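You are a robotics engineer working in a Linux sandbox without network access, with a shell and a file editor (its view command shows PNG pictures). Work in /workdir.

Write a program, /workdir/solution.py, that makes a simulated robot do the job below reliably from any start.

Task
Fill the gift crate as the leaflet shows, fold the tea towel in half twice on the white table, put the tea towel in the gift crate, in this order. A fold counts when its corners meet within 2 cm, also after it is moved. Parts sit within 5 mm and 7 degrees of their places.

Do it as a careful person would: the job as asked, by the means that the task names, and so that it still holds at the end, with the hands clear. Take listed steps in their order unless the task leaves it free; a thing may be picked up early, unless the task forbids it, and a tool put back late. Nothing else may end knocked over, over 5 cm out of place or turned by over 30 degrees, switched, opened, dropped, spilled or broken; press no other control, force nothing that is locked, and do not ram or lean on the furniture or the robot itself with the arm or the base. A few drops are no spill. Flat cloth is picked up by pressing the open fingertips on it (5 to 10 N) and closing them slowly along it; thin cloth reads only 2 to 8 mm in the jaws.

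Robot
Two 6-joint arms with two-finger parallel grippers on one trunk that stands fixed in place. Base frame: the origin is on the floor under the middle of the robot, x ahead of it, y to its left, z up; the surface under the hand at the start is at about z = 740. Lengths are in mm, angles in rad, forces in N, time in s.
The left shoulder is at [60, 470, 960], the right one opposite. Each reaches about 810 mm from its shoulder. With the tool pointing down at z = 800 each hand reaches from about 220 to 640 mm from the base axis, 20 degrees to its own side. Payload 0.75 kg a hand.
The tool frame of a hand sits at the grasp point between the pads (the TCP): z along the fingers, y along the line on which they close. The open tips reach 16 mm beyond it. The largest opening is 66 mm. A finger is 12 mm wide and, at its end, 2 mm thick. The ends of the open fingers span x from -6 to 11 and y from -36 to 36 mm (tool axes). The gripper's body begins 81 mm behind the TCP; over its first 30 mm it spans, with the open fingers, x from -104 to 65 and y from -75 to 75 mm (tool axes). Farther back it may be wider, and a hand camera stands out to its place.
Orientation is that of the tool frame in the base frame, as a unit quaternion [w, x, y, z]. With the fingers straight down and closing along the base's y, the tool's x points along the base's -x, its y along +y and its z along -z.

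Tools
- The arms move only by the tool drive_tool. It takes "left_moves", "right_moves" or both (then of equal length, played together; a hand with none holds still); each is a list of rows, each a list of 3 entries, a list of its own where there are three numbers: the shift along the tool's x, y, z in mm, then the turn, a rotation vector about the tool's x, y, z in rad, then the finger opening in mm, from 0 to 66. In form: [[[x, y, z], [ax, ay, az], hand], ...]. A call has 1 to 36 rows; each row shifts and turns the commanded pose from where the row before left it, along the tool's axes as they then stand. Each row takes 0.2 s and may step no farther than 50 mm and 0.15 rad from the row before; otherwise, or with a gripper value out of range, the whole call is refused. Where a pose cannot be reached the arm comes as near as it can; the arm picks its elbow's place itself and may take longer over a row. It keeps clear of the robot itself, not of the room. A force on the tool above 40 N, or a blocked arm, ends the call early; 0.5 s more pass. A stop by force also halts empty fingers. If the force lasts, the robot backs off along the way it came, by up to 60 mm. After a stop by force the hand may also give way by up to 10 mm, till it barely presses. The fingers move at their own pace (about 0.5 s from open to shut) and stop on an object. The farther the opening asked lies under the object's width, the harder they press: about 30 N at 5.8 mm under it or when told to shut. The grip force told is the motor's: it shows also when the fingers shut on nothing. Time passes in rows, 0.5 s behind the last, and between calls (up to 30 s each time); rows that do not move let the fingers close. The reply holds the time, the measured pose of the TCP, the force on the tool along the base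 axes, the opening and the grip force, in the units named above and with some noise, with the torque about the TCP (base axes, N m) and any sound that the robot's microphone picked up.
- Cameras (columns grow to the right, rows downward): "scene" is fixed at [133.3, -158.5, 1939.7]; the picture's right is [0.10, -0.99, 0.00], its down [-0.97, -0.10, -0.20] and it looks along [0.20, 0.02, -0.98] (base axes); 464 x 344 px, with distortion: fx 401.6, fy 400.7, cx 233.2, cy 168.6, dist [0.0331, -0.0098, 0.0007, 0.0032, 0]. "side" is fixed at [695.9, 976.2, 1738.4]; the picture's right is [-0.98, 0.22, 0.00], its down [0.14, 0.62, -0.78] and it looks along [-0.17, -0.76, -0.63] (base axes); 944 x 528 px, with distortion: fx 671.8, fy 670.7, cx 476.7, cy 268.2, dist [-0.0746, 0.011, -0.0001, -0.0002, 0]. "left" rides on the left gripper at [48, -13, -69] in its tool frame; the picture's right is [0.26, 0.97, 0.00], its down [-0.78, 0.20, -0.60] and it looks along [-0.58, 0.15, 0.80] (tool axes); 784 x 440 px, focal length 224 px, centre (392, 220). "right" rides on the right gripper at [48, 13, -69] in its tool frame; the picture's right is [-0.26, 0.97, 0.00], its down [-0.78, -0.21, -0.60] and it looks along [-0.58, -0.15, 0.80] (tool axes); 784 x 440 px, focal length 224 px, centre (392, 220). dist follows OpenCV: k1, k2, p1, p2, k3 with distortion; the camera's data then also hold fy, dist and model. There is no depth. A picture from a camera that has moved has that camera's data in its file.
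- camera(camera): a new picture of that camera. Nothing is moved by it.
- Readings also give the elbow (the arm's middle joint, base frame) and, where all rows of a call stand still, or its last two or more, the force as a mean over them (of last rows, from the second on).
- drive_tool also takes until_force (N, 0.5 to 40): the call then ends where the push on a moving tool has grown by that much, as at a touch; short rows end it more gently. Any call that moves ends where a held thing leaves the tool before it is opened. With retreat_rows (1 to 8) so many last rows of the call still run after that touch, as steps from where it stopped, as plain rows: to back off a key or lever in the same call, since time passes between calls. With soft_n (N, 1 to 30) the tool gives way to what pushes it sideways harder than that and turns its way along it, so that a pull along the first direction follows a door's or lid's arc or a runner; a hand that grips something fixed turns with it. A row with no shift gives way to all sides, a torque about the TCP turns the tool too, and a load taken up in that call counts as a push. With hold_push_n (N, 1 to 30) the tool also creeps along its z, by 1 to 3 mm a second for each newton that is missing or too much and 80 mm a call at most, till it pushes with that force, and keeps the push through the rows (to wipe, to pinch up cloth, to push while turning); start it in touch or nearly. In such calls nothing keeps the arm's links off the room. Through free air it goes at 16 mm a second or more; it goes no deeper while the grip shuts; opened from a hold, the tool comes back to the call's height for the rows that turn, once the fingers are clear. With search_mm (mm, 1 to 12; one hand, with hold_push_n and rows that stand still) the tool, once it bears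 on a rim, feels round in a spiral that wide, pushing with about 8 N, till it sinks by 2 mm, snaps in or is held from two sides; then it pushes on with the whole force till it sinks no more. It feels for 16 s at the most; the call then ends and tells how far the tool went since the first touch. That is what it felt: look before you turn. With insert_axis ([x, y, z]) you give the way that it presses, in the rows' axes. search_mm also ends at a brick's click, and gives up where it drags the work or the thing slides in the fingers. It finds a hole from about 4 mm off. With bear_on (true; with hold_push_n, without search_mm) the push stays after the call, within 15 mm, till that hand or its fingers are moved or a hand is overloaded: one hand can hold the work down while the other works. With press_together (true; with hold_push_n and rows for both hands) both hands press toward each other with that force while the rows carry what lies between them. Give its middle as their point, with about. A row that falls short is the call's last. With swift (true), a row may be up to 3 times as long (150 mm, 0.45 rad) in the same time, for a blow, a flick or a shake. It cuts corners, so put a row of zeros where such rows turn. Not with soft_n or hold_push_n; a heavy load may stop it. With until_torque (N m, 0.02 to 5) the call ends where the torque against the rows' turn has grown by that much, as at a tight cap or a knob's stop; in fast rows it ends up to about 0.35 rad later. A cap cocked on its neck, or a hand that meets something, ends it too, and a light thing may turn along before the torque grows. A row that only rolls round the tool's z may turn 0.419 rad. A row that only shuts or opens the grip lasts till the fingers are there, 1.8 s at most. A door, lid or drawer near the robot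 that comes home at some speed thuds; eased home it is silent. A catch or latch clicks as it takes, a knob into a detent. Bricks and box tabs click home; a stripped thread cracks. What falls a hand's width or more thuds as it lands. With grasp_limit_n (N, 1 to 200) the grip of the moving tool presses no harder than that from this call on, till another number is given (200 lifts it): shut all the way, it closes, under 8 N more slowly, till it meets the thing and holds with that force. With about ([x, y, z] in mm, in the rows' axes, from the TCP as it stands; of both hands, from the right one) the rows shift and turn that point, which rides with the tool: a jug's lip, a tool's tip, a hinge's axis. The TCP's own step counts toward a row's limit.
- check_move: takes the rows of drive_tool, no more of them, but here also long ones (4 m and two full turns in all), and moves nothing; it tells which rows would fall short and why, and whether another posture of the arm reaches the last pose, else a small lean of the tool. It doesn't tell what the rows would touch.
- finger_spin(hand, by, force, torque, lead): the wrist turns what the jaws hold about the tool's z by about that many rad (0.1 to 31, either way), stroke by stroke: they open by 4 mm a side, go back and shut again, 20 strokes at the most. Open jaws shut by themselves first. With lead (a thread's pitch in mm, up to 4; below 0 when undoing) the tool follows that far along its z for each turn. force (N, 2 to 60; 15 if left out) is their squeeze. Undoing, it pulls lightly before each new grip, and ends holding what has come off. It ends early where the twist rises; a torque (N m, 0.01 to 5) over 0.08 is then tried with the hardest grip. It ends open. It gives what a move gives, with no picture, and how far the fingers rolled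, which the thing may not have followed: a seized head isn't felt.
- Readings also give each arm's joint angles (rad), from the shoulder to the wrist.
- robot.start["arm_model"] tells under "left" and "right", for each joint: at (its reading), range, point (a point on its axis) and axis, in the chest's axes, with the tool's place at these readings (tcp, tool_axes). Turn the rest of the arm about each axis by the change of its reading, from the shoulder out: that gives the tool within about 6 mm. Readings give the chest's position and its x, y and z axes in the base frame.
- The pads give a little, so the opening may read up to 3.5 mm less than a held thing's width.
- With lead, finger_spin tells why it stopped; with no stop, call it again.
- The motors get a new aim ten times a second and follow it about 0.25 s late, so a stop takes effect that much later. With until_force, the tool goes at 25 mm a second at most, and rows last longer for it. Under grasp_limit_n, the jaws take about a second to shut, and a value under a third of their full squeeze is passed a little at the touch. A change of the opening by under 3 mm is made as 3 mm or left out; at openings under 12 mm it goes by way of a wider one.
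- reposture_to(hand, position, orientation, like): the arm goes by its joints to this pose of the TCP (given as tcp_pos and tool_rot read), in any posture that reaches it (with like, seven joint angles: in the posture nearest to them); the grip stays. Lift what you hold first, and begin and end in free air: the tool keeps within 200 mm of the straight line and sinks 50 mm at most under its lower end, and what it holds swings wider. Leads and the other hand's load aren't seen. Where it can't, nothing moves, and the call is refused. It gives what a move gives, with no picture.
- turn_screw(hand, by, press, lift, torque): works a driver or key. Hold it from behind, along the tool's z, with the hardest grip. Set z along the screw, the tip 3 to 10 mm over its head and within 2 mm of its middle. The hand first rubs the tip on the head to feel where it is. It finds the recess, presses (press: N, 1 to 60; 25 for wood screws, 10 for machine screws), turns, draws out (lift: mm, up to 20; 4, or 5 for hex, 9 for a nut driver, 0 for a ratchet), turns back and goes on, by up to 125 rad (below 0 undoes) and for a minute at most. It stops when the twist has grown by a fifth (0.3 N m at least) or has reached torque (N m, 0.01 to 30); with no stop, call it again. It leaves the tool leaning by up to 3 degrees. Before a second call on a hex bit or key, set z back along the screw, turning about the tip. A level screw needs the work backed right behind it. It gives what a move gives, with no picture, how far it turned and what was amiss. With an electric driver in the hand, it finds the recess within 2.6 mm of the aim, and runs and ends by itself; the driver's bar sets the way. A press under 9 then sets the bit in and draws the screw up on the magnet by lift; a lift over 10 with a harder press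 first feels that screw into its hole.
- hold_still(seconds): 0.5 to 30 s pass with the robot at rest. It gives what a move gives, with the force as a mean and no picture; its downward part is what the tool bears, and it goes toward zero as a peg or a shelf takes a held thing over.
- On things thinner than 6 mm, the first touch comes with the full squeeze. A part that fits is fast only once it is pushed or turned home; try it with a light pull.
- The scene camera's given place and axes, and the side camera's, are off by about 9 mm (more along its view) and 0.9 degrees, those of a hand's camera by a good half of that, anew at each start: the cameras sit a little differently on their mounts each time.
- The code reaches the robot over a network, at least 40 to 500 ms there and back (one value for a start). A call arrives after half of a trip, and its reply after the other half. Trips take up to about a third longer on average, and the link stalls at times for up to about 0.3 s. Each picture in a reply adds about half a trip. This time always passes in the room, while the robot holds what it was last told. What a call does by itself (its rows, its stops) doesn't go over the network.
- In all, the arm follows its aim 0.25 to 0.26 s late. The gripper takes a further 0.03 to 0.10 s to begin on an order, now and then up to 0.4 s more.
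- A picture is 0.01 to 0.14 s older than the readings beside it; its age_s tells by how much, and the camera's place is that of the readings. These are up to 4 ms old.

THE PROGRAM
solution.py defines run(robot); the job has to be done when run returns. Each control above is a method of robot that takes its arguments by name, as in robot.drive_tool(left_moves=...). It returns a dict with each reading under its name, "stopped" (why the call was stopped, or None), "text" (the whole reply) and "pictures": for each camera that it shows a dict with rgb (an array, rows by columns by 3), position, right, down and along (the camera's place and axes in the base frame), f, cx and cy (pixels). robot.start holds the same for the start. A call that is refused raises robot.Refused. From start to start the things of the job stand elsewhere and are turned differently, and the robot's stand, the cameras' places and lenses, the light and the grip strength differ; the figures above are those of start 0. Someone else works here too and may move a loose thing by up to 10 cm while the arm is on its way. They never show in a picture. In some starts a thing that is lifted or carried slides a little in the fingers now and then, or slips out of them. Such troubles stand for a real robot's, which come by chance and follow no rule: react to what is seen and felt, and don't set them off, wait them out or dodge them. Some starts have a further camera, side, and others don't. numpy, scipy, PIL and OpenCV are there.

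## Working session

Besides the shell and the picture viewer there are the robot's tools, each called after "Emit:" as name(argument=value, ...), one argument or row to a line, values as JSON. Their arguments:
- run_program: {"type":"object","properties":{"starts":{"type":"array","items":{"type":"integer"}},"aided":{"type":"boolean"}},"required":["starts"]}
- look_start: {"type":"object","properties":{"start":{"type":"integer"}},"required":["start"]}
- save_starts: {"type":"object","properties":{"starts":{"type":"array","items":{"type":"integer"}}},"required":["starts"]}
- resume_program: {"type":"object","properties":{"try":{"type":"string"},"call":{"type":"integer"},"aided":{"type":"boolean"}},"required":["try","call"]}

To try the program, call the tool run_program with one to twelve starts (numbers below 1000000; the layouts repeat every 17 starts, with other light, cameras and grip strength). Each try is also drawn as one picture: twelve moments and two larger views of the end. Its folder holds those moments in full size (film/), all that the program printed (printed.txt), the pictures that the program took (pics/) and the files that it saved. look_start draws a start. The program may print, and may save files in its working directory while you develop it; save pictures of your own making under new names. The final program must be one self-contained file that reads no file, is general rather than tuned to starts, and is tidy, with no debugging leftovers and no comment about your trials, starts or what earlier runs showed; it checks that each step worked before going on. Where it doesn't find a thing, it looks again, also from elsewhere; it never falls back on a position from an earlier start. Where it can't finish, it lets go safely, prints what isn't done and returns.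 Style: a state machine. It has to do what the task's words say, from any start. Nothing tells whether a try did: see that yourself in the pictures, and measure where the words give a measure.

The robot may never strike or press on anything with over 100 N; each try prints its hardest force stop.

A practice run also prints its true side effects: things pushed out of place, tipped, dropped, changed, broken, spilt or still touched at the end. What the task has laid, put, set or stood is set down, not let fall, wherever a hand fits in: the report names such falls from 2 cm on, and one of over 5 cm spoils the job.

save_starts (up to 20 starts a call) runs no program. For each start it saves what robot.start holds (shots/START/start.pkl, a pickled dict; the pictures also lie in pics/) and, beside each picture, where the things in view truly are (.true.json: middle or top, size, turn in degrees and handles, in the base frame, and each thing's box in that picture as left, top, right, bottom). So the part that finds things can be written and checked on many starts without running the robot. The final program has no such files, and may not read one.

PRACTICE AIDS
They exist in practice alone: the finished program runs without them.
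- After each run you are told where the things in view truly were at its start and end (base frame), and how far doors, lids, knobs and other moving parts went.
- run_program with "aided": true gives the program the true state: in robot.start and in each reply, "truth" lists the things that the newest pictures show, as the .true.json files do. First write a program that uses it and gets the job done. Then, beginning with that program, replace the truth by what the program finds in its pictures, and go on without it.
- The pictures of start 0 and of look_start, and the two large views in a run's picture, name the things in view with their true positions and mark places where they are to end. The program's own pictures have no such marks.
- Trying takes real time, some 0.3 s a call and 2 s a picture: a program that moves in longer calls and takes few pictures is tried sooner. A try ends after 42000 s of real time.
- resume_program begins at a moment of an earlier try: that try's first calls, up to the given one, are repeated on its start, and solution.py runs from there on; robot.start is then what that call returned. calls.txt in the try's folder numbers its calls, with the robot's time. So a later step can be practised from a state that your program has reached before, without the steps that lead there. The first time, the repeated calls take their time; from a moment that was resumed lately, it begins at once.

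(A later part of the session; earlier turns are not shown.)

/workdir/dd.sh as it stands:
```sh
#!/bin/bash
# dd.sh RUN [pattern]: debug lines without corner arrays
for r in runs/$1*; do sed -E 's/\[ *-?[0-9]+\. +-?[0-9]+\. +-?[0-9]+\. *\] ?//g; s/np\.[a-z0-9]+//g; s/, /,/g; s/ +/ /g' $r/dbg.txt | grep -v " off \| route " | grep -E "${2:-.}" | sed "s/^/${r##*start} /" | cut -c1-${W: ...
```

```bash
cd /workdir && W=230 ./dd.sh 063 '(FLAT|LIFTED|DROPPED|CLAMPED|clamp [0-9]|SET|LEFT OFF|IRON|CHECK1|CHECK2|STOWED|CYCLE|TROUBLE|REJECT)' | cut -c1-230 | head -220
```

```text
400 [281 351s] CYCLE 1
400 [356 460s] TROUBLE TAKE_EDGE it is out of reach [('take_edge',2738),('find_corner',2615),('view_corner',2608)]
400 [364 478s] CYCLE 2
400 [428 577s] TROUBLE TAKE_EDGE a corner is not to be seen [('take_edge',2738),('find_corner',2615),('view_corner',2612)]
401 [292 386s] CYCLE 1
401 [388 560s] CHECK1 left 0.08 [-1. 3.] [-0. 4.] left (0,3,2) right (-1,2,2)
401 [391 566s] CHECK1 right 0.07 [ 1. -1.] [ 0. -0.] left (0,3,2) right (-1,2,2)
401 [404 594s] FLAT [65.9,65.8] (298,1,1) (301,0,2) (3,-2,3) (0,-2,1) left (3,-1,1) right (3,0,2)
401 [417 613s] LIFTED 0.0 [65.9,4.5] (285,7,1) (288,7,2) (61,-13,71) (63,-15,57) left (3,0,1) right (-2,2,14)
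401 [421 620s] DROPPED [65.9,17.5] (285,7,1) (288,7,2) (35,8,20) (40,10,15) left (3,0,1) right (-5,-2,5)
401 [423 626s] CLAMPED [2.5,17.5] (285,7,1) (288,7,2) (15,-1,28) (17,2,27) left (3,0,1) right (-2,-3,1)
401 [435 642s] FLAT [13.5,66.0] (271,24,1) (274,25,2) (4,-5,2) (5,-1,1) left (3,0,1) right (-2,-4,1)
401 [448 662s] LIFTED 0.0 [65.6,3.1] (277,24,1) (279,24,2) (62,-12,69) (63,-8,60) left (2,0,1) right (-1,-4,9)
401 [452 669s] DROPPED [65.6,18.1] (277,24,1) (279,24,2) (27,-1,10) (40,12,14) left (2,0,1) right (-15,-12,-4)
401 [454 676s] CLAMPED [2.2,18.1] (277,24,1) (280,24,2) (5,-3,14) (15,6,27) left (3,0,1) right (-11,-7,-13)
401 [458 680s] clamp 228 23.73 -27.0 true ((12.0),(-32.0),(6.0)) ((24.0),(-19.0),(11.0))
401 [481 711s] SET [-0.29 0.76 0. ] [2.1,4.3] (3,3,1) (6,3,2) (7,-8,32) (2,-4,35) L2 (3,0,1) L3 (4,-11,31) L4 (-1,-7,34) max 34
401 [486 726s] LEFT OFF [14.1,0.0] (3,5,1) (5,5,2) (11,7,10) (3,7,20) L2 (2,0,1) L3 (8,2,9) L4 (0,2,19) max 19
401 [496 747s] IRON B (3,5,1) (5,5,3) (11,8,9) (5,8,11) L2 (2,0,2) L3 (8,3,8) L4 (2,3,10) max 11
401 [501 755s] IRON C (0,7,1) (3,7,3) (8,10,9) (2,11,9) L2 (3,0,2) L3 (8,3,8) L4 (2,4,8) max 11
401 [509 765s] IRON A (3,6,1) (5,6,3) (11,9,8) (3,10,8) L2 (2,0,2) L3 (8,3,7) L4 (0,4,7) max 11
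401 [519 784s] CHECK2 0.09 top [ -63. -103.] outline [ -67. -106.] 8 ref [-64. -96.] true (-68,-100,1) (-70,-100,3) (-76,-104,8) (-68,-104,8) L2 (2,0,2) L3 (8,3,7) L4 (0,4,7) max 11
401 [546 823s] STOWED L2 (3,-1,1) L3 (6,1,8) L4 (-2,4,9) max 10
401 [546 823s] == CHECK_STOWED
401 [550 830s] CHECK2 0.1 top [ -45. -116.] outline [ -46. -123.] 7 ref [ -8. -461.] true (-54,-113,7) (-57,-112,8) (-60,-114,15) (-51,-117,16) L2 (3,-1,1) L3 (6,1,8) L4 (-2,4,9) max 10
401 [550 830s] TROUBLE CHECK_STOWED again [('check_stowed',3126),('again',3339)]
401 [554 839s] CYCLE 2
401 [707 1112s] CHECK1 left 0.08 [-3. 3.] [-4. 2.] left (-4,1,2) right (-8,3,4)
401 [710 1118s] CHECK1 right 0.11 [-11. 4.] [-9. 1.] left (-4,1,2) right (-8,3,4)
401 [723 1146s] FLAT [65.9,66.0] (302,-11,1) (303,-7,3) (9,1,4) (4,-9,1) left (1,4,2) right (5,10,3)
401 [742 1176s] LIFTED 0.0 [65.9,2.7] (295,-6,1) (296,-3,3) (89,-4,83) (71,-8,56) left (1,3,2) right (18,5,27)
401 [746 1184s] DROPPED [65.9,17.7] (295,-6,1) (296,-3,3) (25,12,13) (36,-1,1) left (1,3,2) right (-11,12,12)
401 [748 1190s] CLAMPED [2.3,17.7] (295,-6,1) (296,-3,3) (13,7,32) (10,2,11) left (1,3,2) right (3,5,21)
401 [752 1194s] clamp 343 29.0 -26.0 true ((17.0),(-21.0),(17.0)) ((14.0),(-37.0),(1.0))
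401 [779 1226s] SET [ 2.54 -1.2 0. ] [2.3,3.4] (8,-2,1) (9,1,3) (-7,5,35) (-12,-21,40) L2 (1,3,2) L3 (-16,6,34) L4 (-19,-21,39) max 48
401 [784 1241s] LEFT OFF [14.3,0.0] (8,-2,1) (11,-1,2) (-5,15,4) (3,-4,23) L2 (3,1,1) L3 (-14,16,3) L4 (-5,-3,22) max 28
401 [798 1265s] IRON A (10,-2,1) (13,-1,2) (-2,13,1) (3,-3,18) L2 (3,1,1) L3 (-13,14,0) L4 (-7,-2,17) max 24
401 [803 1273s] IRON C (9,-2,1) (12,-1,2) (-3,14,1) (2,-1,18) L2 (3,1,1) L3 (-13,15,0) L4 (-7,0,17) max 23
401 [813 1292s] CHECK2 0.08 top [-33. -95.] outline [ -56. -114.] 10 ref [-68. -98.] true (-75,-97,1) (-78,-98,2) (-63,-113,1) (-68,-98,18) L2 (3,1,1) L3 (-13,15,0) L4 (-7,0,17) max 23
401 [813 1292s] REJECT
401 [840 1331s] STOWED L2 (5,-5,0) L3 (-3,5,5) L4 (-4,-10,18) max 20
401 [840 1331s] == CHECK_STOWED
401 [844 1337s] CHECK2 0.14 top [ -54. -104.] outline [ -52. -119.] 7 ref [ -14. -457.] true (-58,-113,7) (-63,-109,7) (-54,-118,12) (-55,-103,25) L2 (5,-5,0) L3 (-3,5,5) L4 (-4,-10,18) max 20
401 [844 1337s] REJECT
402 [219 274s] == SET_ASIDE
402 [349 433s] CYCLE 1
402 [444 588s] CHECK1 left 0.06 [-1. -0.] [-1. 2.] left (0,2,2) right (0,0,3)
402 [447 594s] CHECK1 right 0.07 [2. 3.] [-1. 3.] left (0,2,2) right (0,0,3)
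402 [460 621s] FLAT [65.9,65.6] (299,-4,1) (300,-4,3) (3,-7,4) (2,-7,1) left (1,0,2) right (1,0,3)
402 [473 639s] LIFTED 0.0 [65.9,4.6] (289,3,1) (291,3,3) (67,-9,59) (69,-5,57) left (2,0,2) right (-2,-4,2)
402 [477 645s] DROPPED [65.9,17.6] (289,3,1) (291,3,3) (28,6,10) (37,6,3) left (2,0,2) right (-9,0,7)
402 [479 651s] CLAMPED [2.4,17.6] (289,3,1) (291,3,3) (4,0,22) (7,5,18) left (2,0,2) right (-3,-5,4)
402 [483 654s] clamp 317 28.84 -30.0 true ((20.0),(-28.0),(14.0)) ((23.0),(-27.0),(7.0))
402 [506 681s] SET [-0.53 0.69 0. ] [2.4,5.1] (2,0,1) (4,-1,3) (0,-14,36) (7,-18,39) L2 (2,-1,2) L3 (-1,-14,35) L4 (6,-17,38) max 42
402 [511 695s] LEFT OFF [14.3,0.0] (2,1,2) (4,1,4) (5,-2,8) (12,-5,14) L2 (2,0,2) L3 (3,-3,6) L4 (10,-5,12) max 16
402 [521 715s] IRON B (2,1,2) (4,1,4) (5,-2,8) (12,-5,14) L2 (2,0,2) L3 (3,-3,6) L4 (10,-5,12) max 16
402 [526 722s] IRON C (0,3,1) (2,3,3) (3,0,7) (9,-2,13) L2 (2,0,2) L3 (4,-3,6) L4 (10,-4,12) max 16
402 [534 730s] IRON A (6,3,1) (8,2,3) (9,-1,7) (14,-2,13) L2 (2,0,2) L3 (4,-3,6) L4 (9,-4,12) max 15
402 [544 748s] CHECK2 0.07 top [-72. -95.] outline [-72. -98.] 5 ref [-61. -98.] true (-67,-100,1) (-69,-100,3) (-71,-96,7) (-76,-95,13) L2 (2,0,2) L3 (4,-3,6) L4 (9,-4,12) max 15
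402 [572 784s] STOWED L2 (4,-1,2) L3 (6,-4,9) L4 (5,-2,11) max 12
402 [572 784s] == CHECK_STOWED
402 [576 789s] CHECK2 0.08 top [-70. -96.] outline [-70. -96.] 2 ref [ -37. -462.] true (-66,-94,8) (-70,-93,10) (-73,-90,17) (-72,-92,19) L2 (4,-1,2) L3 (6,-4,9) L4 (5,-2,11) max 12
402 [576 789s] TROUBLE CHECK_STOWED again [('check_stowed',3126),('again',3339)]
402 [580 797s] CYCLE 2
402 [833 1220s] CHECK1 left 0.07 [-2. 5.] [-3. 8.] left (1,2,1) right (0,2,2)
402 [836 1226s] CHECK1 right 0.07 [-2. 1.] [-5. 1.] left (1,2,1) right (0,2,2)
402 [849 1252s] FLAT [65.9,65.9] (294,2,3) (297,0,3) (2,-4,3) (0,-5,1) left (3,-2,0) right (2,1,2)
402 [862 1269s] LIFTED 0.0 [65.9,5.7] (287,5,2) (289,4,3) (62,-11,73) (68,-11,66) left (2,-1,1) right (-6,0,7)
402 [866 1275s] DROPPED [65.9,17.8] (287,5,2) (289,4,3) (14,-1,4) (26,2,1) left (2,-1,1) right (-12,-3,3)
402 [868 1281s] CLAMPED [2.2,17.8] (287,5,2) (290,4,3) (0,-1,14) (16,3,7) left (3,-1,1) right (-16,-4,7)
402 [872 1284s] clamp 470 34.0 -26.31 true ((11.0),(-19.0),(22.0)) ((28.0),(-20.0),(13.0))
402 [895 1311s] SET [0.64 0.53 0. ] [2.2,3.5] (4,-1,2) (6,-3,3) (4,-10,32) (6,-14,42) L2 (2,-2,1) L3 (0,-9,30) L4 (2,-13,40) max 42
402 [900 1325s] LEFT OFF [14.3,0.0] (4,1,2) (5,-1,3) (5,0,11) (7,-3,20) L2 (2,-2,1) L3 (1,-1,9) L4 (4,-4,18) max 18
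402 [914 1346s] IRON A (8,0,1) (10,-1,2) (10,-1,10) (12,-3,17) L2 (3,-1,1) L3 (3,-1,9) L4 (5,-3,16) max 17
402 [919 1353s] IRON C (5,3,1) (8,1,2) (8,2,10) (10,0,17) L2 (3,-2,1) L3 (3,-1,9) L4 (5,-3,16) max 17
402 [929 1370s] CHECK2 0.12 top [ -68. -100.] outline [ -65. -101.] 3 ref [-62. -99.] true (-66,-102,1) (-69,-100,2) (-69,-101,10) (-71,-99,17) L2 (3,-2,1) L3 (3,-1,9) L4 (5,-3,16) max 17
402 [956 1404s] STOWED L2 (4,-1,0) L3 (3,1,11) L4 (-1,2,11) max 12
402 [956 1404s] == CHECK_STOWED
402 [960 1409s] CHECK2 0.11 top [ -57. -105.] outline [ -57. -106.] 5 ref [ -38. -456.] true (-58,-98,8) (-62,-97,8) (-61,-99,19) (-57,-100,19) L2 (4,-1,0) L3 (3,1,11) L4 (-1,2,11) max 12
403 [307 393s] CYCLE 1
403 [412 570s] CHECK1 left 0.08 [4. 3.] [5. 4.] left (1,2,1) right (0,0,2)
403 [415 576s] CHECK1 right 0.07 [5. 1.] [4. 2.] left (1,2,1) right (0,0,2)
403 [428 603s] FLAT [65.5,65.7] (299,-2,1) (301,-3,2) (3,-6,3) (3,-5,1) left (2,-1,1) right (0,-1,2)
403 [441 621s] LIFTED 0.0 [65.5,4.2] (288,4,1) (289,3,2) (68,-14,75) (72,-7,71) left (1,-1,1) right (-4,-7,4)
403 [445 628s] DROPPED [65.5,18.2] (288,4,1) (290,3,2) (36,7,22) (38,7,4) left (2,-1,1) right (-2,0,18)
403 [447 635s] CLAMPED [2.3,18.2] (288,4,1) (290,3,2) (12,2,32) (6,2,22) left (2,-1,1) right (6,0,10)
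403 [451 638s] clamp 194 26.0 -29.0 true ((20.0),(-26.0),(7.0)) ((14.0),(-33.0),(0.0))
403 [474 668s] SET [ 0.54 -0.22 0. ] [2.3,4.8] (5,-3,1) (7,-4,2) (-8,-10,34) (4,-14,32) L2 (2,-1,1) L3 (-12,-8,33) L4 (0,-11,31) max 36
403 [479 683s] LEFT OFF [14.2,0.0] (5,-1,1) (7,-3,2) (-1,4,8) (7,-2,20) L2 (2,-1,1) L3 (-7,5,7) L4 (2,0,19) max 19
403 [489 703s] IRON B (5,-1,1) (7,-3,2) (-1,4,8) (8,-2,18) L2 (2,-1,1) L3 (-7,5,7) L4 (3,0,17) max 17
403 [494 710s] IRON C (4,0,1) (6,-1,2) (-1,5,6) (8,0,11) L2 (2,-1,1) L3 (-6,5,5) L4 (4,1,10) max 11
403 [502 720s] IRON A (11,-1,1) (12,-2,2) (6,5,5) (12,0,10) L2 (1,-1,1) L3 (-6,5,4) L4 (1,1,9) max 9
403 [512 738s] CHECK2 0.09 top [ -66. -102.] outline [ -65. -104.] 4 ref [-59. -99.] true (-70,-99,1) (-70,-98,2) (-64,-104,5) (-71,-100,10) L2 (1,-1,1) L3 (-6,5,4) L4 (1,1,9) max 9
403 [539 775s] STOWED L2 (3,-2,1) L3 (-2,4,7) L4 (-5,4,8) max 12
403 [539 775s] == CHECK_STOWED
403 [543 780s] CHECK2 0.08 top [-65. -98.] outline [-64. -98.] 3 ref [ -9. -470.] true (-74,-92,7) (-77,-90,8) (-72,-96,14) (-69,-96,15) L2 (3,-2,1) L3 (-2,4,7) L4 (-5,4,8) max 12
403 [543 780s] TROUBLE CHECK_STOWED again [('check_stowed',3126),('again',3339)]
403 [547 788s] CYCLE 2
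403 [688 1028s] CHECK1 left 0.08 [-2. -3.] [0. 2.] left (-3,-4,3) right (-1,0,2)
403 [691 1034s] CHECK1 right 0.08 [-1. 0.] [-2. 1.] left (-3,-4,3) right (-1,0,2)
403 [704 1061s] FLAT [65.9,65.9] (297,-5,1) (293,-2,4) (2,-6,3) (1,-6,1) left (-4,3,3) right (1,0,2)
403 [718 1081s] LIFTED 0.0 [65.9,2.9] (294,0,1) (290,3,5) (70,-8,81) (65,-3,64) left (-4,3,4) right (5,-5,17)
403 [722 1088s] DROPPED [65.9,18.1] (294,0,1) (284,4,7) (42,-66,136) (32,11,11) left (-10,4,6) right (9,-77,125)
403 [724 1094s] CLAMPED [1.7,18.1] (294,0,1) (283,4,7) (42,-67,136) (7,8,23) left (-11,4,6) right (34,-75,113)
403 [728 1098s] clamp 292 27.0 -33.0 true ((20.0),(-32.0),(9.0)) ((1.0),(-33.0),(-21.0))
403 [751 1127s] SET [-1.09 0.74 0. ] [1.7,2.9] (4,-1,1) (-6,2,6) (-81,-36,8) (0,-16,40) L2 (-10,3,5) L3 (-84,-39,7) L4 (-4,-15,39) max 92
403 [756 1141s] LEFT OFF [13.7,0.0] (3,1,1) (-7,4,4) (-81,-36,8) (-1,-6,21) L2 (-10,3,3) L3 (-83,-41,7) L4 (-4,-7,20) max 92
403 [770 1164s] IRON A (10,1,1) (0,3,6) (-75,-36,8) (9,-6,11) L2 (-10,2,5) L3 (-84,-40,7) L4 (-1,-7,10) max 93
403 [775 1172s] IRON C (9,3,1) (-1,5,6) (-76,-35,8) (7,-4,11) L2 (-10,2,5) L3 (-84,-41,7) L4 (-2,-7,10) max 93
403 [785 1189s] CHECK2 0.09 top [-64. -98.] outline [ -63. -105.] 4 ref [ -61. -100.] true (-72,-102,1) (-62,-105,6) (14,-66,8) (-69,-95,11) L2 (-10,2,5) L3 (-84,-41,7) L4 (-2,-7,10) max 93
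403 [812 1226s] STOWED L2 (-8,4,4) L3 (-94,-26,7) L4 (-14,6,7) max 97
403 [812 1226s] == CHECK_STOWED
403 [816 1231s] CHECK2 0.08 top [-49. -99.] outline [-62. -98.] 7 ref [ -9. -446.] true (-67,-92,7) (-59,-95,11) (25,-60,14) (-53,-97,14) L2 (-8,4,4) L3 (-94,-26,7) L4 (-14,6,7) max 97
404 [160 201s] TROUBLE PICK it is not where it was [('pick',1832),('take',1818),('close_in',1797)]
404 [333 403s] CYCLE 1
404 [425 564s] CHECK1 left 0.08 [3. 3.] [2. 5.] left (1,3,1) right (3,3,2)
404 [428 570s] CHECK1 right 0.08 [2. 1.] [ 0. -2.] left (1,3,1) right (3,3,2)
404 [442 599s] FLAT [65.7,65.7] (299,-1,2) (303,-4,3) (6,-1,3) (3,2,1) left (4,-3,1) right (3,-3,2)
404 [455 618s] LIFTED 0.0 [65.7,4.8] (291,3,1) (295,2,2) (68,-6,57) (68,-2,55) left (4,-1,1) right (0,-4,2)
404 [459 625s] DROPPED [65.7,17.7] (292,3,1) (295,2,2) (24,4,10) (29,8,3) left (3,-1,1) right (-5,-4,7)
404 [461 631s] CLAMPED [2.4,17.7] (292,3,1) (295,2,2) (5,1,25) (7,5,21) left (3,-1,1) right (-2,-4,4)
404 [465 635s] clamp 299 28.0 -29.0 true ((21.0),(-29.0),(12.0)) ((23.0),(-28.0),(6.0))
404 [488 665s] SET [-0.59 0.57 0. ] [2.1,4.2] (-2,2,2) (1,0,2) (-5,-11,28) (-13,-23,41) L2 (3,-1,0) L3 (-2,-13,26) L4 (-10,-25,39) max 47
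404 [493 680s] LEFT OFF [14.1,0.0] (-3,6,2) (-1,3,3) (-2,2,9) (2,0,12) L2 (3,-2,1) L3 (2,-4,7) L4 (6,-5,10) max 12
404 [503 699s] IRON B (-2,6,1) (1,4,2) (-1,1,9) (2,1,12) L2 (3,-1,1) L3 (2,-4,8) L4 (5,-4,11) max 12
404 [508 706s] IRON C (-3,6,1) (1,4,2) (-2,3,9) (2,2,12) L2 (4,-1,1) L3 (2,-3,8) L4 (6,-3,11) max 12
404 [516 716s] IRON A (0,6,1) (4,5,2) (1,3,9) (3,2,13) L2 (4,-1,1) L3 (2,-3,8) L4 (4,-4,12) max 13
404 [526 733s] CHECK2 0.08 top [-68. -96.] outline [-67. -98.] 3 ref [-64. -97.] true (-64,-103,1) (-68,-102,2) (-66,-100,9) (-68,-99,13) L2 (4,-1,1) L3 (2,-3,8) L4 (4,-4,12) max 13
404 [553 773s] STOWED L2 (4,-1,1) L3 (2,-1,11) L4 (-2,2,10) max 11
404 [553 773s] == CHECK_STOWED
404 [557 778s] CHECK2 0.09 top [ -54. -102.] outline [ -55. -106.] 5 ref [-138. -437.] true (-59,-101,7) (-63,-100,8) (-61,-100,18) (-57,-103,17) L2 (4,-1,1) L3 (2,-1,11) L4 (-2,2,10) max 11
404 [557 778s] TROUBLE CHECK_STOWED again [('check_stowed',3126),('again',3339)]
404 [561 787s] CYCLE 2
404 [608 880s] TROUBLE TAKE_DIAGONAL it has left the fingers [('take_diagonal',2688),('stretch',2510),('play',2360)]
405 [291 359s] CYCLE 1
405 [544 784s] CHECK1 left 0.1 [6. 6.] [8. 9.] left (0,-2,3) right (0,3,1)
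405 [547 790s] CHECK1 right 0.08 [-1. 4.] [-2. 4.] left (0,-2,3) right (0,3,1)
405 [560 818s] FLAT [65.8,66.0] (297,-5,1) (296,-5,3) (7,-4,5) (3,-4,4) left (-1,0,2) right (4,0,1)
405 [573 841s] LIFTED 0.0 [65.8,4.7] (294,-4,1) (292,-3,3) (62,-24,91) (58,-29,77) left (-2,1,2) right (4,5,14)
405 [577 848s] DROPPED [65.8,17.7] (294,-4,1) (293,-4,3) (15,8,7) (20,13,7) left (-1,0,2) right (-5,-5,0)
405 [579 854s] CLAMPED [2.1,17.7] (294,-4,1) (293,-4,3) (3,2,27) (4,5,22) left (-1,0,2) right (-1,-3,5)
405 [583 858s] clamp 337 28.0 -30.0 true ((22.0),(-30.0),(9.0)) ((25.0),(-31.0),(3.0))
405 [610 889s] SET [-1.04 1.12 0. ] [2.1,3.4] (5,-3,1) (5,-3,3) (3,-12,33) (7,-19,41) L2 (0,0,2) L3 (-1,-9,32) L4 (4,-16,40) max 43
405 [615 903s] LEFT OFF [14.3,0.0] (4,0,1) (3,1,2) (8,-3,6) (14,-6,9) L2 (-1,0,1) L3 (5,-3,5) L4 (11,-5,8) max 14
405 [625 923s] IRON B (7,-1,1) (7,1,3) (14,-4,3) (18,-6,6) L2 (0,2,2) L3 (8,-2,2) L4 (12,-3,5) max 13
405 [629 930s] IRON C (7,0,1) (6,1,2) (14,-4,3) (18,-6,5) L2 (-1,1,1) L3 (8,-3,2) L4 (12,-4,4) max 14
405 [637 939s] IRON A (12,-2,1) (12,0,3) (20,-5,3) (23,-7,6) L2 (-1,2,2) L3 (8,-2,2) L4 (11,-3,5) max 13
405 [647 957s] CHECK2 0.08 top [ -69. -100.] outline [ -69. -102.] 5 ref [ -52. -102.] true (-66,-100,1) (-65,-102,3) (-73,-97,3) (-76,-95,6) L2 (-1,2,2) L3 (8,-2,2) L4 (11,-3,5) max 13
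405 [674 995s] STOWED L2 (2,-3,1) L3 (10,-5,2) L4 (8,-4,6) max 11
405 [674 995s] == CHECK_STOWED
405 [678 1000s] CHECK2 0.08 top [-75. -93.] outline [-76. -94.] 4 ref [ -82. -440.] true (-71,-95,7) (-73,-92,8) (-81,-90,9) (-79,-91,13) L2 (2,-3,1) L3 (10,-5,2) L4 (8,-4,6) max 11
405 [678 1000s] TROUBLE CHECK_STOWED again [('check_stowed',3126),('again',3339)]
405 [682 1008s] CYCLE 2
405 [947 1472s] CHECK1 left 0.09 [ -4. -12.] [-1. -1.] left (-2,-10,3) right (21,2,4)
405 [950 1478s] CHECK1 right 0.1 [ 2. -1.] [-17. -2.] left (-2,-10,3) right (21,2,4)
405 [963 1505s] FLAT [66.0,66.0] (299,2,1) (289,1,4) (8,-22,5) (4,-2,3) left (-10,-1,3) right (4,-20,2)
405 [976 1524s] LIFTED 0.0 [66.0,2.6] (295,6,1) (288,6,5) (73,-44,57) (75,-23,62) left (-7,0,4) right (-2,-21,-5)
405 [980 1530s] DROPPED [66.0,17.7] (296,6,1) (289,6,4) (11,-33,10) (23,6,8) left (-7,0,3) right (-12,-39,2)
405 [982 1536s] CLAMPED [2.3,17.7] (296,6,1) (289,6,4) (4,-25,5) (8,4,24) left (-7,0,3) right (-4,-29,-19)
405 [986 1540s] clamp 175 24.0 -33.0 true ((18.0),(-30.0),(7.0)) ((22.0),(4.0),(5.0))
405 [1015 1584s] SET [-1.05 2.13 0. ] [2.3,2.9] (6,-2,1) (2,-4,5) (0,-46,23) (4,-20,39) L2 (-4,-2,4) L3 (-3,-44,22) L4 (-1,-18,38) max 49
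405 [1020 1599s] LEFT OFF [14.3,0.0] (4,1,1) (1,-1,5) (6,-33,13) (5,-2,13) L2 (-3,-2,4) L3 (4,-34,12) L4 (1,-3,12) max 36
405 [1034 1622s] IRON A (10,0,1) (6,0,4) (12,-34,11) (11,-3,12) L2 (-4,-1,3) L3 (4,-34,10) L4 (1,-3,11) max 35
405 [1039 1629s] IRON C (9,1,1) (6,0,4) (11,-35,11) (10,-3,12) L2 (-3,-2,3) L3 (5,-36,10) L4 (1,-4,11) max 37
405 [1049 1647s] CHECK2 0.11 top [ -66. -101.] outline [ -63. -103.] 3 ref [ -60. -100.] true (-70,-100,1) (-67,-98,4) (-73,-63,11) (-71,-96,12) L2 (-3,-2,3) L3 (5,-36,10) L4 (1,-4,11) max 37
405 [1076 1684s] STOWED L2 (-2,0,3) L3 (6,-31,8) L4 (2,1,9) max 32
405 [1076 1684s] == CHECK_STOWED
405 [1080 1689s] CHECK2 0.09 top [ -57. -101.] outline [ -57. -102.] 3 ref [ -88. -438.] true (-58,-98,7) (-56,-98,10) (-64,-67,15) (-60,-99,16) L2 (-2,0,3) L3 (6,-31,8) L4 (2,1,9) max 32
406 [138 195s] == SET_ASIDE
406 [331 432s] CYCLE 1
406 [479 694s] CHECK1 left 0.08 [-6. 1.] [-6. 1.] left (-11,-2,6) right (15,-5,1)
406 [482 700s] CHECK1 right 0.16 [-6. 6.] [-29. 8.] left (-11,-2,6) right (15,-5,1)
406 [537 794s] CHECK1 left 0.09 [-10. -6.] [-10. -2.] left (-3,-6,1) right (25,-2,3)
406 [540 800s] CHECK1 right 0.08 [ 2. -1.] [-22. 0.] left (-3,-6,1) right (25,-2,3)
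406 [553 827s] FLAT [66.0,66.0] (296,-3,1) (290,-4,3) (3,-26,5) (2,1,2) left (-6,-1,2) right (0,-27,3)
406 [568 850s] LIFTED 0.0 [66.0,2.8] (291,2,1) (285,2,3) (74,-25,78) (68,-9,69) left (-6,0,2) right (5,-17,9)
406 [572 857s] DROPPED [66.0,17.8] (291,2,1) (285,2,3) (17,-17,23) (24,7,3) left (-6,0,2) right (-8,-24,20)
406 [574 863s] CLAMPED [2.2,17.8] (291,2,1) (285,2,3) (11,-10,20) (2,5,24) left (-6,0,2) right (9,-15,-4)
406 [578 866s] clamp 361 29.0 -30.0 true ((14.0),(-16.0),(2.0)) ((23.0),(-29.0),(8.0))
406 [601 895s] SET [2.88 2.62 0. ] [2.4,3.1] (6,-1,1) (3,-2,3) (-17,-22,25) (-1,-12,36) L2 (-3,-1,2) L3 (-22,-22,24) L4 (-7,-12,35) max 39
406 [606 910s] LEFT OFF [14.4,0.0] (6,-1,1) (3,-1,3) (-13,-15,8) (-1,-3,10) L2 (-3,0,2) L3 (-19,-15,7) L4 (-7,-3,9) max 25
406 [616 930s] IRON B (6,-1,1) (3,-1,3) (-13,-15,8) (-1,-3,10) L2 (-3,0,2) L3 (-19,-15,7) L4 (-7,-3,9) max 25
406 [621 937s] IRON C (6,1,1) (3,0,3) (-13,-14,8) (-2,-2,11) L2 (-3,-1,2) L3 (-18,-16,7) L4 (-7,-4,10) max 25
406 [629 947s] IRON A (7,0,1) (3,-1,3) (-11,-14,8) (-2,-2,11) L2 (-3,-1,2) L3 (-17,-15,7) L4 (-8,-3,10) max 23
406 [639 964s] CHECK2 0.09 top [ -70. -101.] outline [ -76. -103.] 4 ref [ -77. -104.] true (-81,-101,1) (-77,-101,3) (-62,-88,8) (-72,-99,11) L2 (-3,-1,2) L3 (-17,-15,7) L4 (-8,-3,10) max 23
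406 [650 990s] CHECK2 0.08 top [ -64. -107.] outline [ -73. -106.] 4 ref [-114. 68.] true (-74,-104,1) (-71,-104,3) (-56,-91,6) (-62,-105,10) L2 (1,-3,2) L3 (14,-18,5) L4 (0,-12,9) max 23
406 [677 1030s] STOWED L2 (-2,-1,1) L3 (14,-9,9) L4 (-5,-21,6) max 22
406 [677 1030s] == CHECK_STOWED
406 [681 1035s] CHECK2 0.09 top [ -40. -113.] outline [ -59. -110.] 8 ref [-485. 100.] true (-57,-103,7) (-57,-105,8) (-46,-91,16) (-37,-111,13) L2 (-2,-1,1) L3 (14,-9,9) L4 (-5,-21,6) max 22
406 [681 1035s] REJECT
406 [681 1035s] TROUBLE CHECK_STOWED again [('check_stowed',3126),('again',3339)]
406 [685 1042s] CYCLE 2
406 [846 1292s] TROUBLE TAKE_DIAGONAL the fingers do not catch it [('take_diagonal',2686)]
407 [288 331s] CYCLE 1
407 [387 474s] TROUBLE TAKE_EDGE the hands cannot get there [('take_edge',2740),('pinch',2407),('aim',2385)]
407 [394 488s] CYCLE 2
407 [601 807s] CHECK1 left 0.14 [-2. -4.] [-18. -3.] left (7,-1,2) right (-7,6,5)
407 [604 813s] CHECK1 right 0.13 [-9. 3.] [-4. -3.] left (7,-1,2) right (-7,6,5)
407 [716 991s] CHECK1 left 0.28 [-9. 4.] [3. 4.] left (12,2,-6) right (0,2,5)
407 [719 997s] CHECK1 right 0.1 [-1. 3.] [-1. 4.] left (12,2,-6) right (0,2,5)
407 [732 1023s] FLAT [65.9,65.5] (286,5,9) (288,-7,3) (-1,0,7) (-7,-1,2) left (1,-12,-6) right (6,1,5)
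407 [745 1041s] LIFTED 0.0 [65.9,4.4] (282,7,9) (284,-5,3) (69,-26,86) (62,-6,64) left (1,-12,-6) right (6,-21,22)
407 [749 1047s] DROPPED [65.9,18.5] (282,7,9) (284,-5,3) (11,6,33) (22,15,1) left (1,-12,-6) right (-12,-8,32)
407 [751 1053s] CLAMPED [2.2,18.5] (282,7,9) (285,-5,3) (2,5,35) (0,11,20) left (2,-12,-6) right (2,-7,15)
407 [755 1056s] clamp 308 30.0 -31.0 true ((26.0),(-32.0),(15.0)) ((24.0),(-36.0),(-2.0))
407 [783 1085s] SET [ 1.44 -0.51 0. ] [2.2,4.4] (3,-5,9) (4,-18,3) (-12,-8,34) (-3,-19,46) L2 (3,-12,-6) L3 (-14,-4,25) L4 (-4,-14,37) max 43
407 [788 1098s] LEFT OFF [14.1,0.0] (2,-3,9) (3,-18,3) (-12,8,6) (0,1,24) L2 (3,-14,-6) L3 (-15,9,-3) L4 (-3,4,15) max 29
407 [802 1120s] IRON A (-4,-1,9) (-3,-15,3) (-16,9,2) (-6,6,14) L2 (3,-14,-6) L3 (-13,8,-7) L4 (-3,6,5) max 27
407 [807 1127s] IRON C (-5,2,9) (-4,-13,3) (-17,11,1) (-8,8,11) L2 (3,-14,-6) L3 (-13,8,-8) L4 (-3,6,2) max 27
407 [817 1144s] CHECK2 0.09 top [-71. -99.] outline [ -72. -100.] 5 ref [-78. -89.] true (-71,-92,9) (-71,-78,3) (-60,-103,1) (-69,-99,11) L2 (3,-14,-6) L3 (-13,8,-8) L4 (-3,6,2) max 27
407 [844 1179s] STOWED L2 (8,-18,-7) L3 (-5,3,-3) L4 (0,4,2) max 25
407 [844 1179s] == CHECK_STOWED
407 [848 1183s] CHECK2 0.09 top [-58. -96.] outline [-61. -98.] 5 ref [-109. -446.] true (-56,-93,16) (-64,-75,9) (-51,-96,13) (-56,-97,18) L2 (8,-18,-7) L3 (-5,3,-3) L4 (0,4,2) max 25
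410 [83 106s] TROUBLE PICK stopped in row 4 (right hand): the held thing left the tool; the commanded pose is now the measured one [('pick',1832),('take',1821),('move',847)]
410 [87 107s] TROUBLE RESCUE_PART stopped in row 1 (right hand): the held thing left the tool; the commanded pose is now the measured one [('rescue_part',1751),('get_clear',1742),('squeeze',1432)]
410 [316 356s] CYCLE 1
410 [411 522s] CHECK1 left 0.08 [-5. 0.] [-2. 3.] left (0,1,2) right (-2,3,3)
410 [414 528s] CHECK1 right 0.07 [1. 1.] [0. 2.] left (0,1,2) right (-2,3,3)
410 [427 555s] FLAT [66.1,65.9] (301,0,1) (302,0,3) (8,1,5) (5,-1,1) left (1,-1,2) right (3,2,4)
410 [441 574s] LIFTED 0.0 [66.1,3.4] (299,3,1) (301,2,3) (66,-11,66) (64,-13,59) left (2,-1,2) right (2,2,7)
```

```bash
cd /workdir && cat exp/full.py && cat exp/dev.py
```

```text
import os
K = int((os.getcwd().split('start') + ['0'])[1] or 0)
def tune(n):
    global PEEL_PINCH
    PEEL_PINCH = PEEL_PINCH._replace(point=vec((42, 29)[(K + n) % 2], 40, 0)); dbg('TUNE', PEEL_PINCH.point)
_give_up = Job.give_up
def run(robot):
    def go():
        job = Job(robot)
        def give_up(reason):
            dbg('GIVE UP', reason)
            p = job.packer.part
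            if p is None or job.state is State.SURVEY: return _give_up(job, reason)
            with contextlib.suppress(Trouble):
                if p.arm: job.packer.put_away(p)
            p.arm, p.packed, p.checked, job.state = None, True, True, State.NEXT_PART; job.run()
        job.give_up = give_up
        job.run()
    guarded(go)

NAMES = {'red jar': 'rhubarb sauce jar', 'purple jar': 'chia jam jar', 'yellow jar': 'maple syrup jar', 'green jar': 'chutney jar', 'divider': 'crate divider', 'spoon': 'jam spoon', 'dipper': 'syrup dipper'}
def g6(g): return np.r_[g[:3], g[3:] / DEG].round(1)
def gs(g): return '%s/%d/w%d' % (apply(g.tool, TIP).round(), round(math.acos(-g.tool[2, 2]) / DEG), g.width)
def err(part, T):
    t = LOG.truth.get(NAMES.get(part.name))
    if not t: return '--'
    return np.r_[apply(T, part.model.high * UP / 2) - t['centre'], wrap(heading(T[:3, 0]) / DEG - t['yaw'], 180) * (part.turns is TWOFOLD), math.acos(min(1, T[2, 2])) / DEG, t['tilt']].round(1)
def seat_err(part):
    t, c = LOG.truth.get(NAMES.get(part.name)), LOG.truth.get('gift crate')
    if not t: return '--'
    C = level(at_height(c['centre'], 740), c['yaw'] * DEG)
    return np.r_[apply(inv(C @ part.home), t['centre']) - part.model.high * UP / 2, wrap(t['yaw'] - c['yaw'], 180), t['tilt']].round(1)
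def rel_err(b, part, T):
    t, c = LOG.truth.get(NAMES.get(part.name)), LOG.truth.get('gift crate')
    if not t: return '--'
    return (apply(inv(b.crate) @ T, part.model.high * UP / 2) - apply(inv(level(at_height(c['centre'], 740), c['yaw'] * DEG)), t['centre'])).round(1)
def own(): return np.array(LOG.truth['tea towel']['own_corners'])
def gaps(): C = own(); return [int(norm(C[i] - C[j])) for i, j in ((0, 3), (1, 2), (0, 1), (2, 3), (0, 2), (1, 3))]
def checkpoint(job):
    "save what is needed to resume"
    b = job.bench
    dbg('==', job.state.name)
    d = dict(state=job.state.name, err=[o.error for o in (b.scene, b.left, b.right)], seat=[a.seat for a in b.arms],
             arm=[(a.command, a.opening, a.aim, a.trim, a.play) for a in b.arms], crate=b.crate if CRATE in b.marks else None,
             fix=[b.fixtures[m] for m in (HOLDER, LEAFLET, BLOCK) if m in b.fixtures], heap=b.heap[0][0].parts[0] if b.heap else None, edges=b.edges,
             parts=[dict(p.__dict__, model=None, grips=None, turns=None, arm=p.arm and p.arm.side, grip=p.grip and p.grips.index(p.grip)) for p in b.parts],
             part=job.packer.part and job.packer.part.name,
             folder={k: [tuple(c) for c in v] if k == 'corners' and v else v for k, v in job.folder.__dict__.items() if k not in ('bench', 'left', 'right', 'yaws', 'pinches') and not callable(v)}, pinches={a.side: tuple(y) for a, y in job.folder.pinches.items()}, yaws={a.side: y for a, y in job.folder.yaws.items()})
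    with contextlib.suppress(Exception): _pk.dumps(d); _cps[LOG.n] = d; _pk.dump(_cps, open('cp.pkl', 'wb'))
_cps = {}
def restore(robot, run, n):
    d = _pk.load(open('/workdir/runs/%s/cp.pkl' % run, 'rb'))[n]
    now = robot.start
    first = _pk.load(open('/workdir/shots/0/start.pkl', 'rb'))
    robot.start = first; job = Job(robot); b = job.bench; robot.start = dict(now, pictures=now.get('pictures') or {})
    b.survey = Survey()
    for o, e, s in zip((b.scene, b.left, b.right), d['err'], (SCENE_SPREAD, ARM_SPREAD, ARM_SPREAD)):
        o.error = e; b.survey.register(o, s); b.survey.add([o], lambda x, e=e, s=s: (x - e) / s * 30)
    for a, s, c in zip(b.arms, d['seat'], d['arm']):
        a.read(now if 'left_tcp_pos' in now else robot.hold_still(seconds=0.5)); a.seat = s; a.command, a.opening, a.aim, a.trim, a.play = c
    b.marks[CRATE] = m = b.survey.landmark(d['crate']); b.survey.add([m], lambda e: e / vec(.5, .5, .003))
    b.fixtures = dict(zip((HOLDER, LEAFLET, BLOCK), d["fix"])); b.heap = [] if d["heap"] is None else [(Solid(d["heap"]), pose())]; b.edges = d['edges']
    for p, q in zip(b.parts, d['parts']):
        p.__dict__.update({k: v for k, v in q.items() if k in ('pose', 'last', 'in_hand', 'packed', 'home', 'checked')})
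        p.arm = q['arm'] and getattr(b, q['arm']); p.grip = None if q['grip'] is None else p.grips[min(q['grip'], len(p.grips) - 1)]
        if p.name == d['part']: job.packer.part = p
    job.folder.__dict__.update(d['folder']); job.folder.yaws = {getattr(b, k): v for k, v in d['yaws'].items()}
    job.folder.corners = [Corner(*c) for c in d['folder'].get('corners') or []]
    job.folder.pinches = {getattr(b, k): Pinch(*v) for k, v in d.get('pinches', {}).items()}
    for (k, (T, w)), p in zip(sorted(d.get('grips', {}).items()), FLAT_PINCHES):
        job.folder.pinches[getattr(b, k)] = p._replace(point=vec(1, 1, 0) * (6 + w / 2) - p.away * w / 2, opening=w)
    job.state = State[d['state']]
    return job
def guarded(f):
    try: f()
    except Exception as e:
        import traceback; dbg(traceback.format_exc()); print(repr(e)[:200])
def auto_restore(robot):
    import glob
    now = robot.start
    for fn in sorted(glob.glob('/workdir/runs/0[2-9]*/cp.pkl')):
        try: cps = _pk.load(open(fn, 'rb'))
        except Exception: continue
        f = open(fn.replace('cp.pkl', 'log.pkl'), 'rb'); last = hit = None
        while True:
            try: n, name, kw, r, t = _pk.load(f)
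            except Exception: break
            last = r if 'left_tcp_pos' in r else last
            if n in cps and abs(last['time_s'] - now.get('time_s', last['time_s'])) < 4:
                if 'left_tcp_pos' not in now: now = robot.start = robot.hold_still(seconds=0.5)
                if all(norm(np.subtract(last[k], now[k])) < 1.2 for k in ('left_tcp_pos', 'right_tcp_pos')):
                    hit = n
        if hit is not None: dbg('restored', fn, hit); job = restore(robot, fn.split('/')[-2], hit); job.bench.look(); return job
FILM = 0
def film(f, paths):
    "play a pinch in pieces, with pictures"
    if FILM and len(paths[0].rows) > 9:
        for k in (-5, -2):
            heads = []
            for p in paths: h = copy.copy(p); h.rows, p.rows = p.rows[:k], p.rows[k:]; heads.append(h)
            f.play(*heads); [f.bench.look(p.arm) for p in paths]; dbg('   film', *[(p.arm.width, tips(p.arm).round(1), round(p.arm.force[2])) for p in paths], *own())
def side_view():
    with contextlib.suppress(Exception): LOG.camera(camera='side')
def more(*a): pass
CYCLES = [0, 0]
def lenient(f, bad=None):
    if bad: dbg('REJECT')
    return bad is not None or f.refolds >= 1
def again(f):
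    if CYCLES[0] < 2: raise Trouble('again')
def layers(T):
    C = own()
    if len(C) < 4 or not ORDER[0]: return []
    return [tuple(int(x) for x in c.round()) for c in apply(inv(T), C[list(ORDER[0])] + (3, -2, 0))]
def troubled(job, trouble, fallback):
    import traceback
    dbg('TROUBLE', job.state.name, trouble if isinstance(trouble, Trouble) else traceback.format_exc(), [(x.name, x.lineno) for x in traceback.extract_tb(trouble.__traceback__)][1:4])
    if str(trouble) != 'again': [job.bench.look(a) for a in (*job.bench.arms, None)]
    if fallback is State.RESCUE_TOWEL and CYCLES[0] >= 2 + CYCLES[1] or job.state is State.RESCUE_TOWEL and job.mishaps[fallback, job.packer.part] > 3: job.mishaps[fallback, job.packer.part] += 9
_lift_towel = Folder.lift_towel
UNSTOWED = [False]
def lift_towel(self):
    if not UNSTOWED[0]: CYCLES[0] += 1; dbg('CYCLE', CYCLES[0]); ORDER[0] = None; tune(CYCLES[0])
    state = None
    try: state = _lift_towel(self); return state
    finally: UNSTOWED[0] = state is State.RESCUE_TOWEL
Folder.lift_towel = lift_towel
def tune(n): pass
def second_pat(f, frame):
    left, right, b = f.left, f.right, f.bench
    P = lambda x, y, z=0: apply(frame, (x, y, z))
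    yaw = heading(frame[:3, 0]); yaws = [yaw + math.pi / 2, yaw - math.pi / 2]
    def B():
        pts = [P(x, -38, 3) for x in (-30, -18, -8)]
        b.go(left, shifted(f.aim({left: Pinch(pts[1], range(6), 0)})[left], 55 * UP), 0)
        f.pat({left: pts})
    def C():
        T = f.aim({left: Pinch(P(-23, -38, 4), yaws, 30)})[left]
        b.go(left, shifted(T, 55 * UP), 30)
        f.play(*(p.wait(1).by(50 * UP, 12) for p in f.pressing({left: [(T, 30), (T, 30)]}, 4.0)))
    def A():
        pinch = Pinch(P(-42, -32, 3), yaws, 48, frame[:3, 0])
        b.go(left, shifted(f.aim({left: pinch})[left], 55 * UP), 0)
        f.unpinch({left: pinch})
    def views(label):
        with contextlib.suppress(Trouble):
            b.move(b.aside(left))
            b.peek(right, P(0, 0), 200, 0, 0.7); dbg('OBLIQUE', label, frame[:2, 3], yaw, *layers(frame))
            f.look_down(right, f.corners[0]); dbg('DOWN', label, frame[:2, 3], yaw, *layers(frame))
            b.move(b.aside(right))
    views('before')
    for step in ((B, C, A), (A, C))[CYCLES[0] % 2 == 0]:
        try: step()
        except Trouble as e: dbg('iron trouble', e); b.withdraw(left, 40 * UP)
        b.look(left); dbg('IRON', step.__name__, *layers(frame), stack())
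    views('after')
ORDER = [None]
def stack():
    "F1: top minus bottom corner at (left, right); later: L2, L3, L4 minus L1, and the largest gap"
    C = own()
    if len(C) < 4: return ''
    D = np.linalg.norm(C[:, None] - C[None], axis=-1)
    if ORDER[0] is None: return gaps()
    l1, l2, l3, l4 = ORDER[0]; r = lambda v: tuple(int(round(x)) for x in v)
    if D[l1, l4] > 100: return 'left %s right %s' % (r(C[l2] - C[l1]), r(C[l3] - C[l4]))
    return 'L2 %s L3 %s L4 %s max %d' % (r(C[l2] - C[l1]), r(C[l3] - C[l1]), r(C[l4] - C[l1]), D.max())
def note(self, frame, *words, cams=None):
    b = self.bench
    [b.look(a) for a in cams or b.arms]
    C = apply(inv(frame), own() + (3, -2, 0))
    dbg(*words, [a.width for a in b.arms], *[tuple(int(x) for x in c.round()) for c in (C[list(ORDER[0])] if ORDER[0] and len(C) == 4 else C)], stack())
_first_fold = Folder.first_fold
def first_fold(self):
    C = own()
    if len(C) == 4:
        o = np.argsort(C[:, 2]); low, high = sorted(o[:2], key=lambda i: -C[i, 1]), sorted(o[2:], key=lambda i: -C[i, 1])
        ORDER[0] = low[0], high[0], high[1], low[1]; dbg('F1 order', *ORDER[0])
    return _first_fold(self)
Folder.first_fold = first_fold
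```

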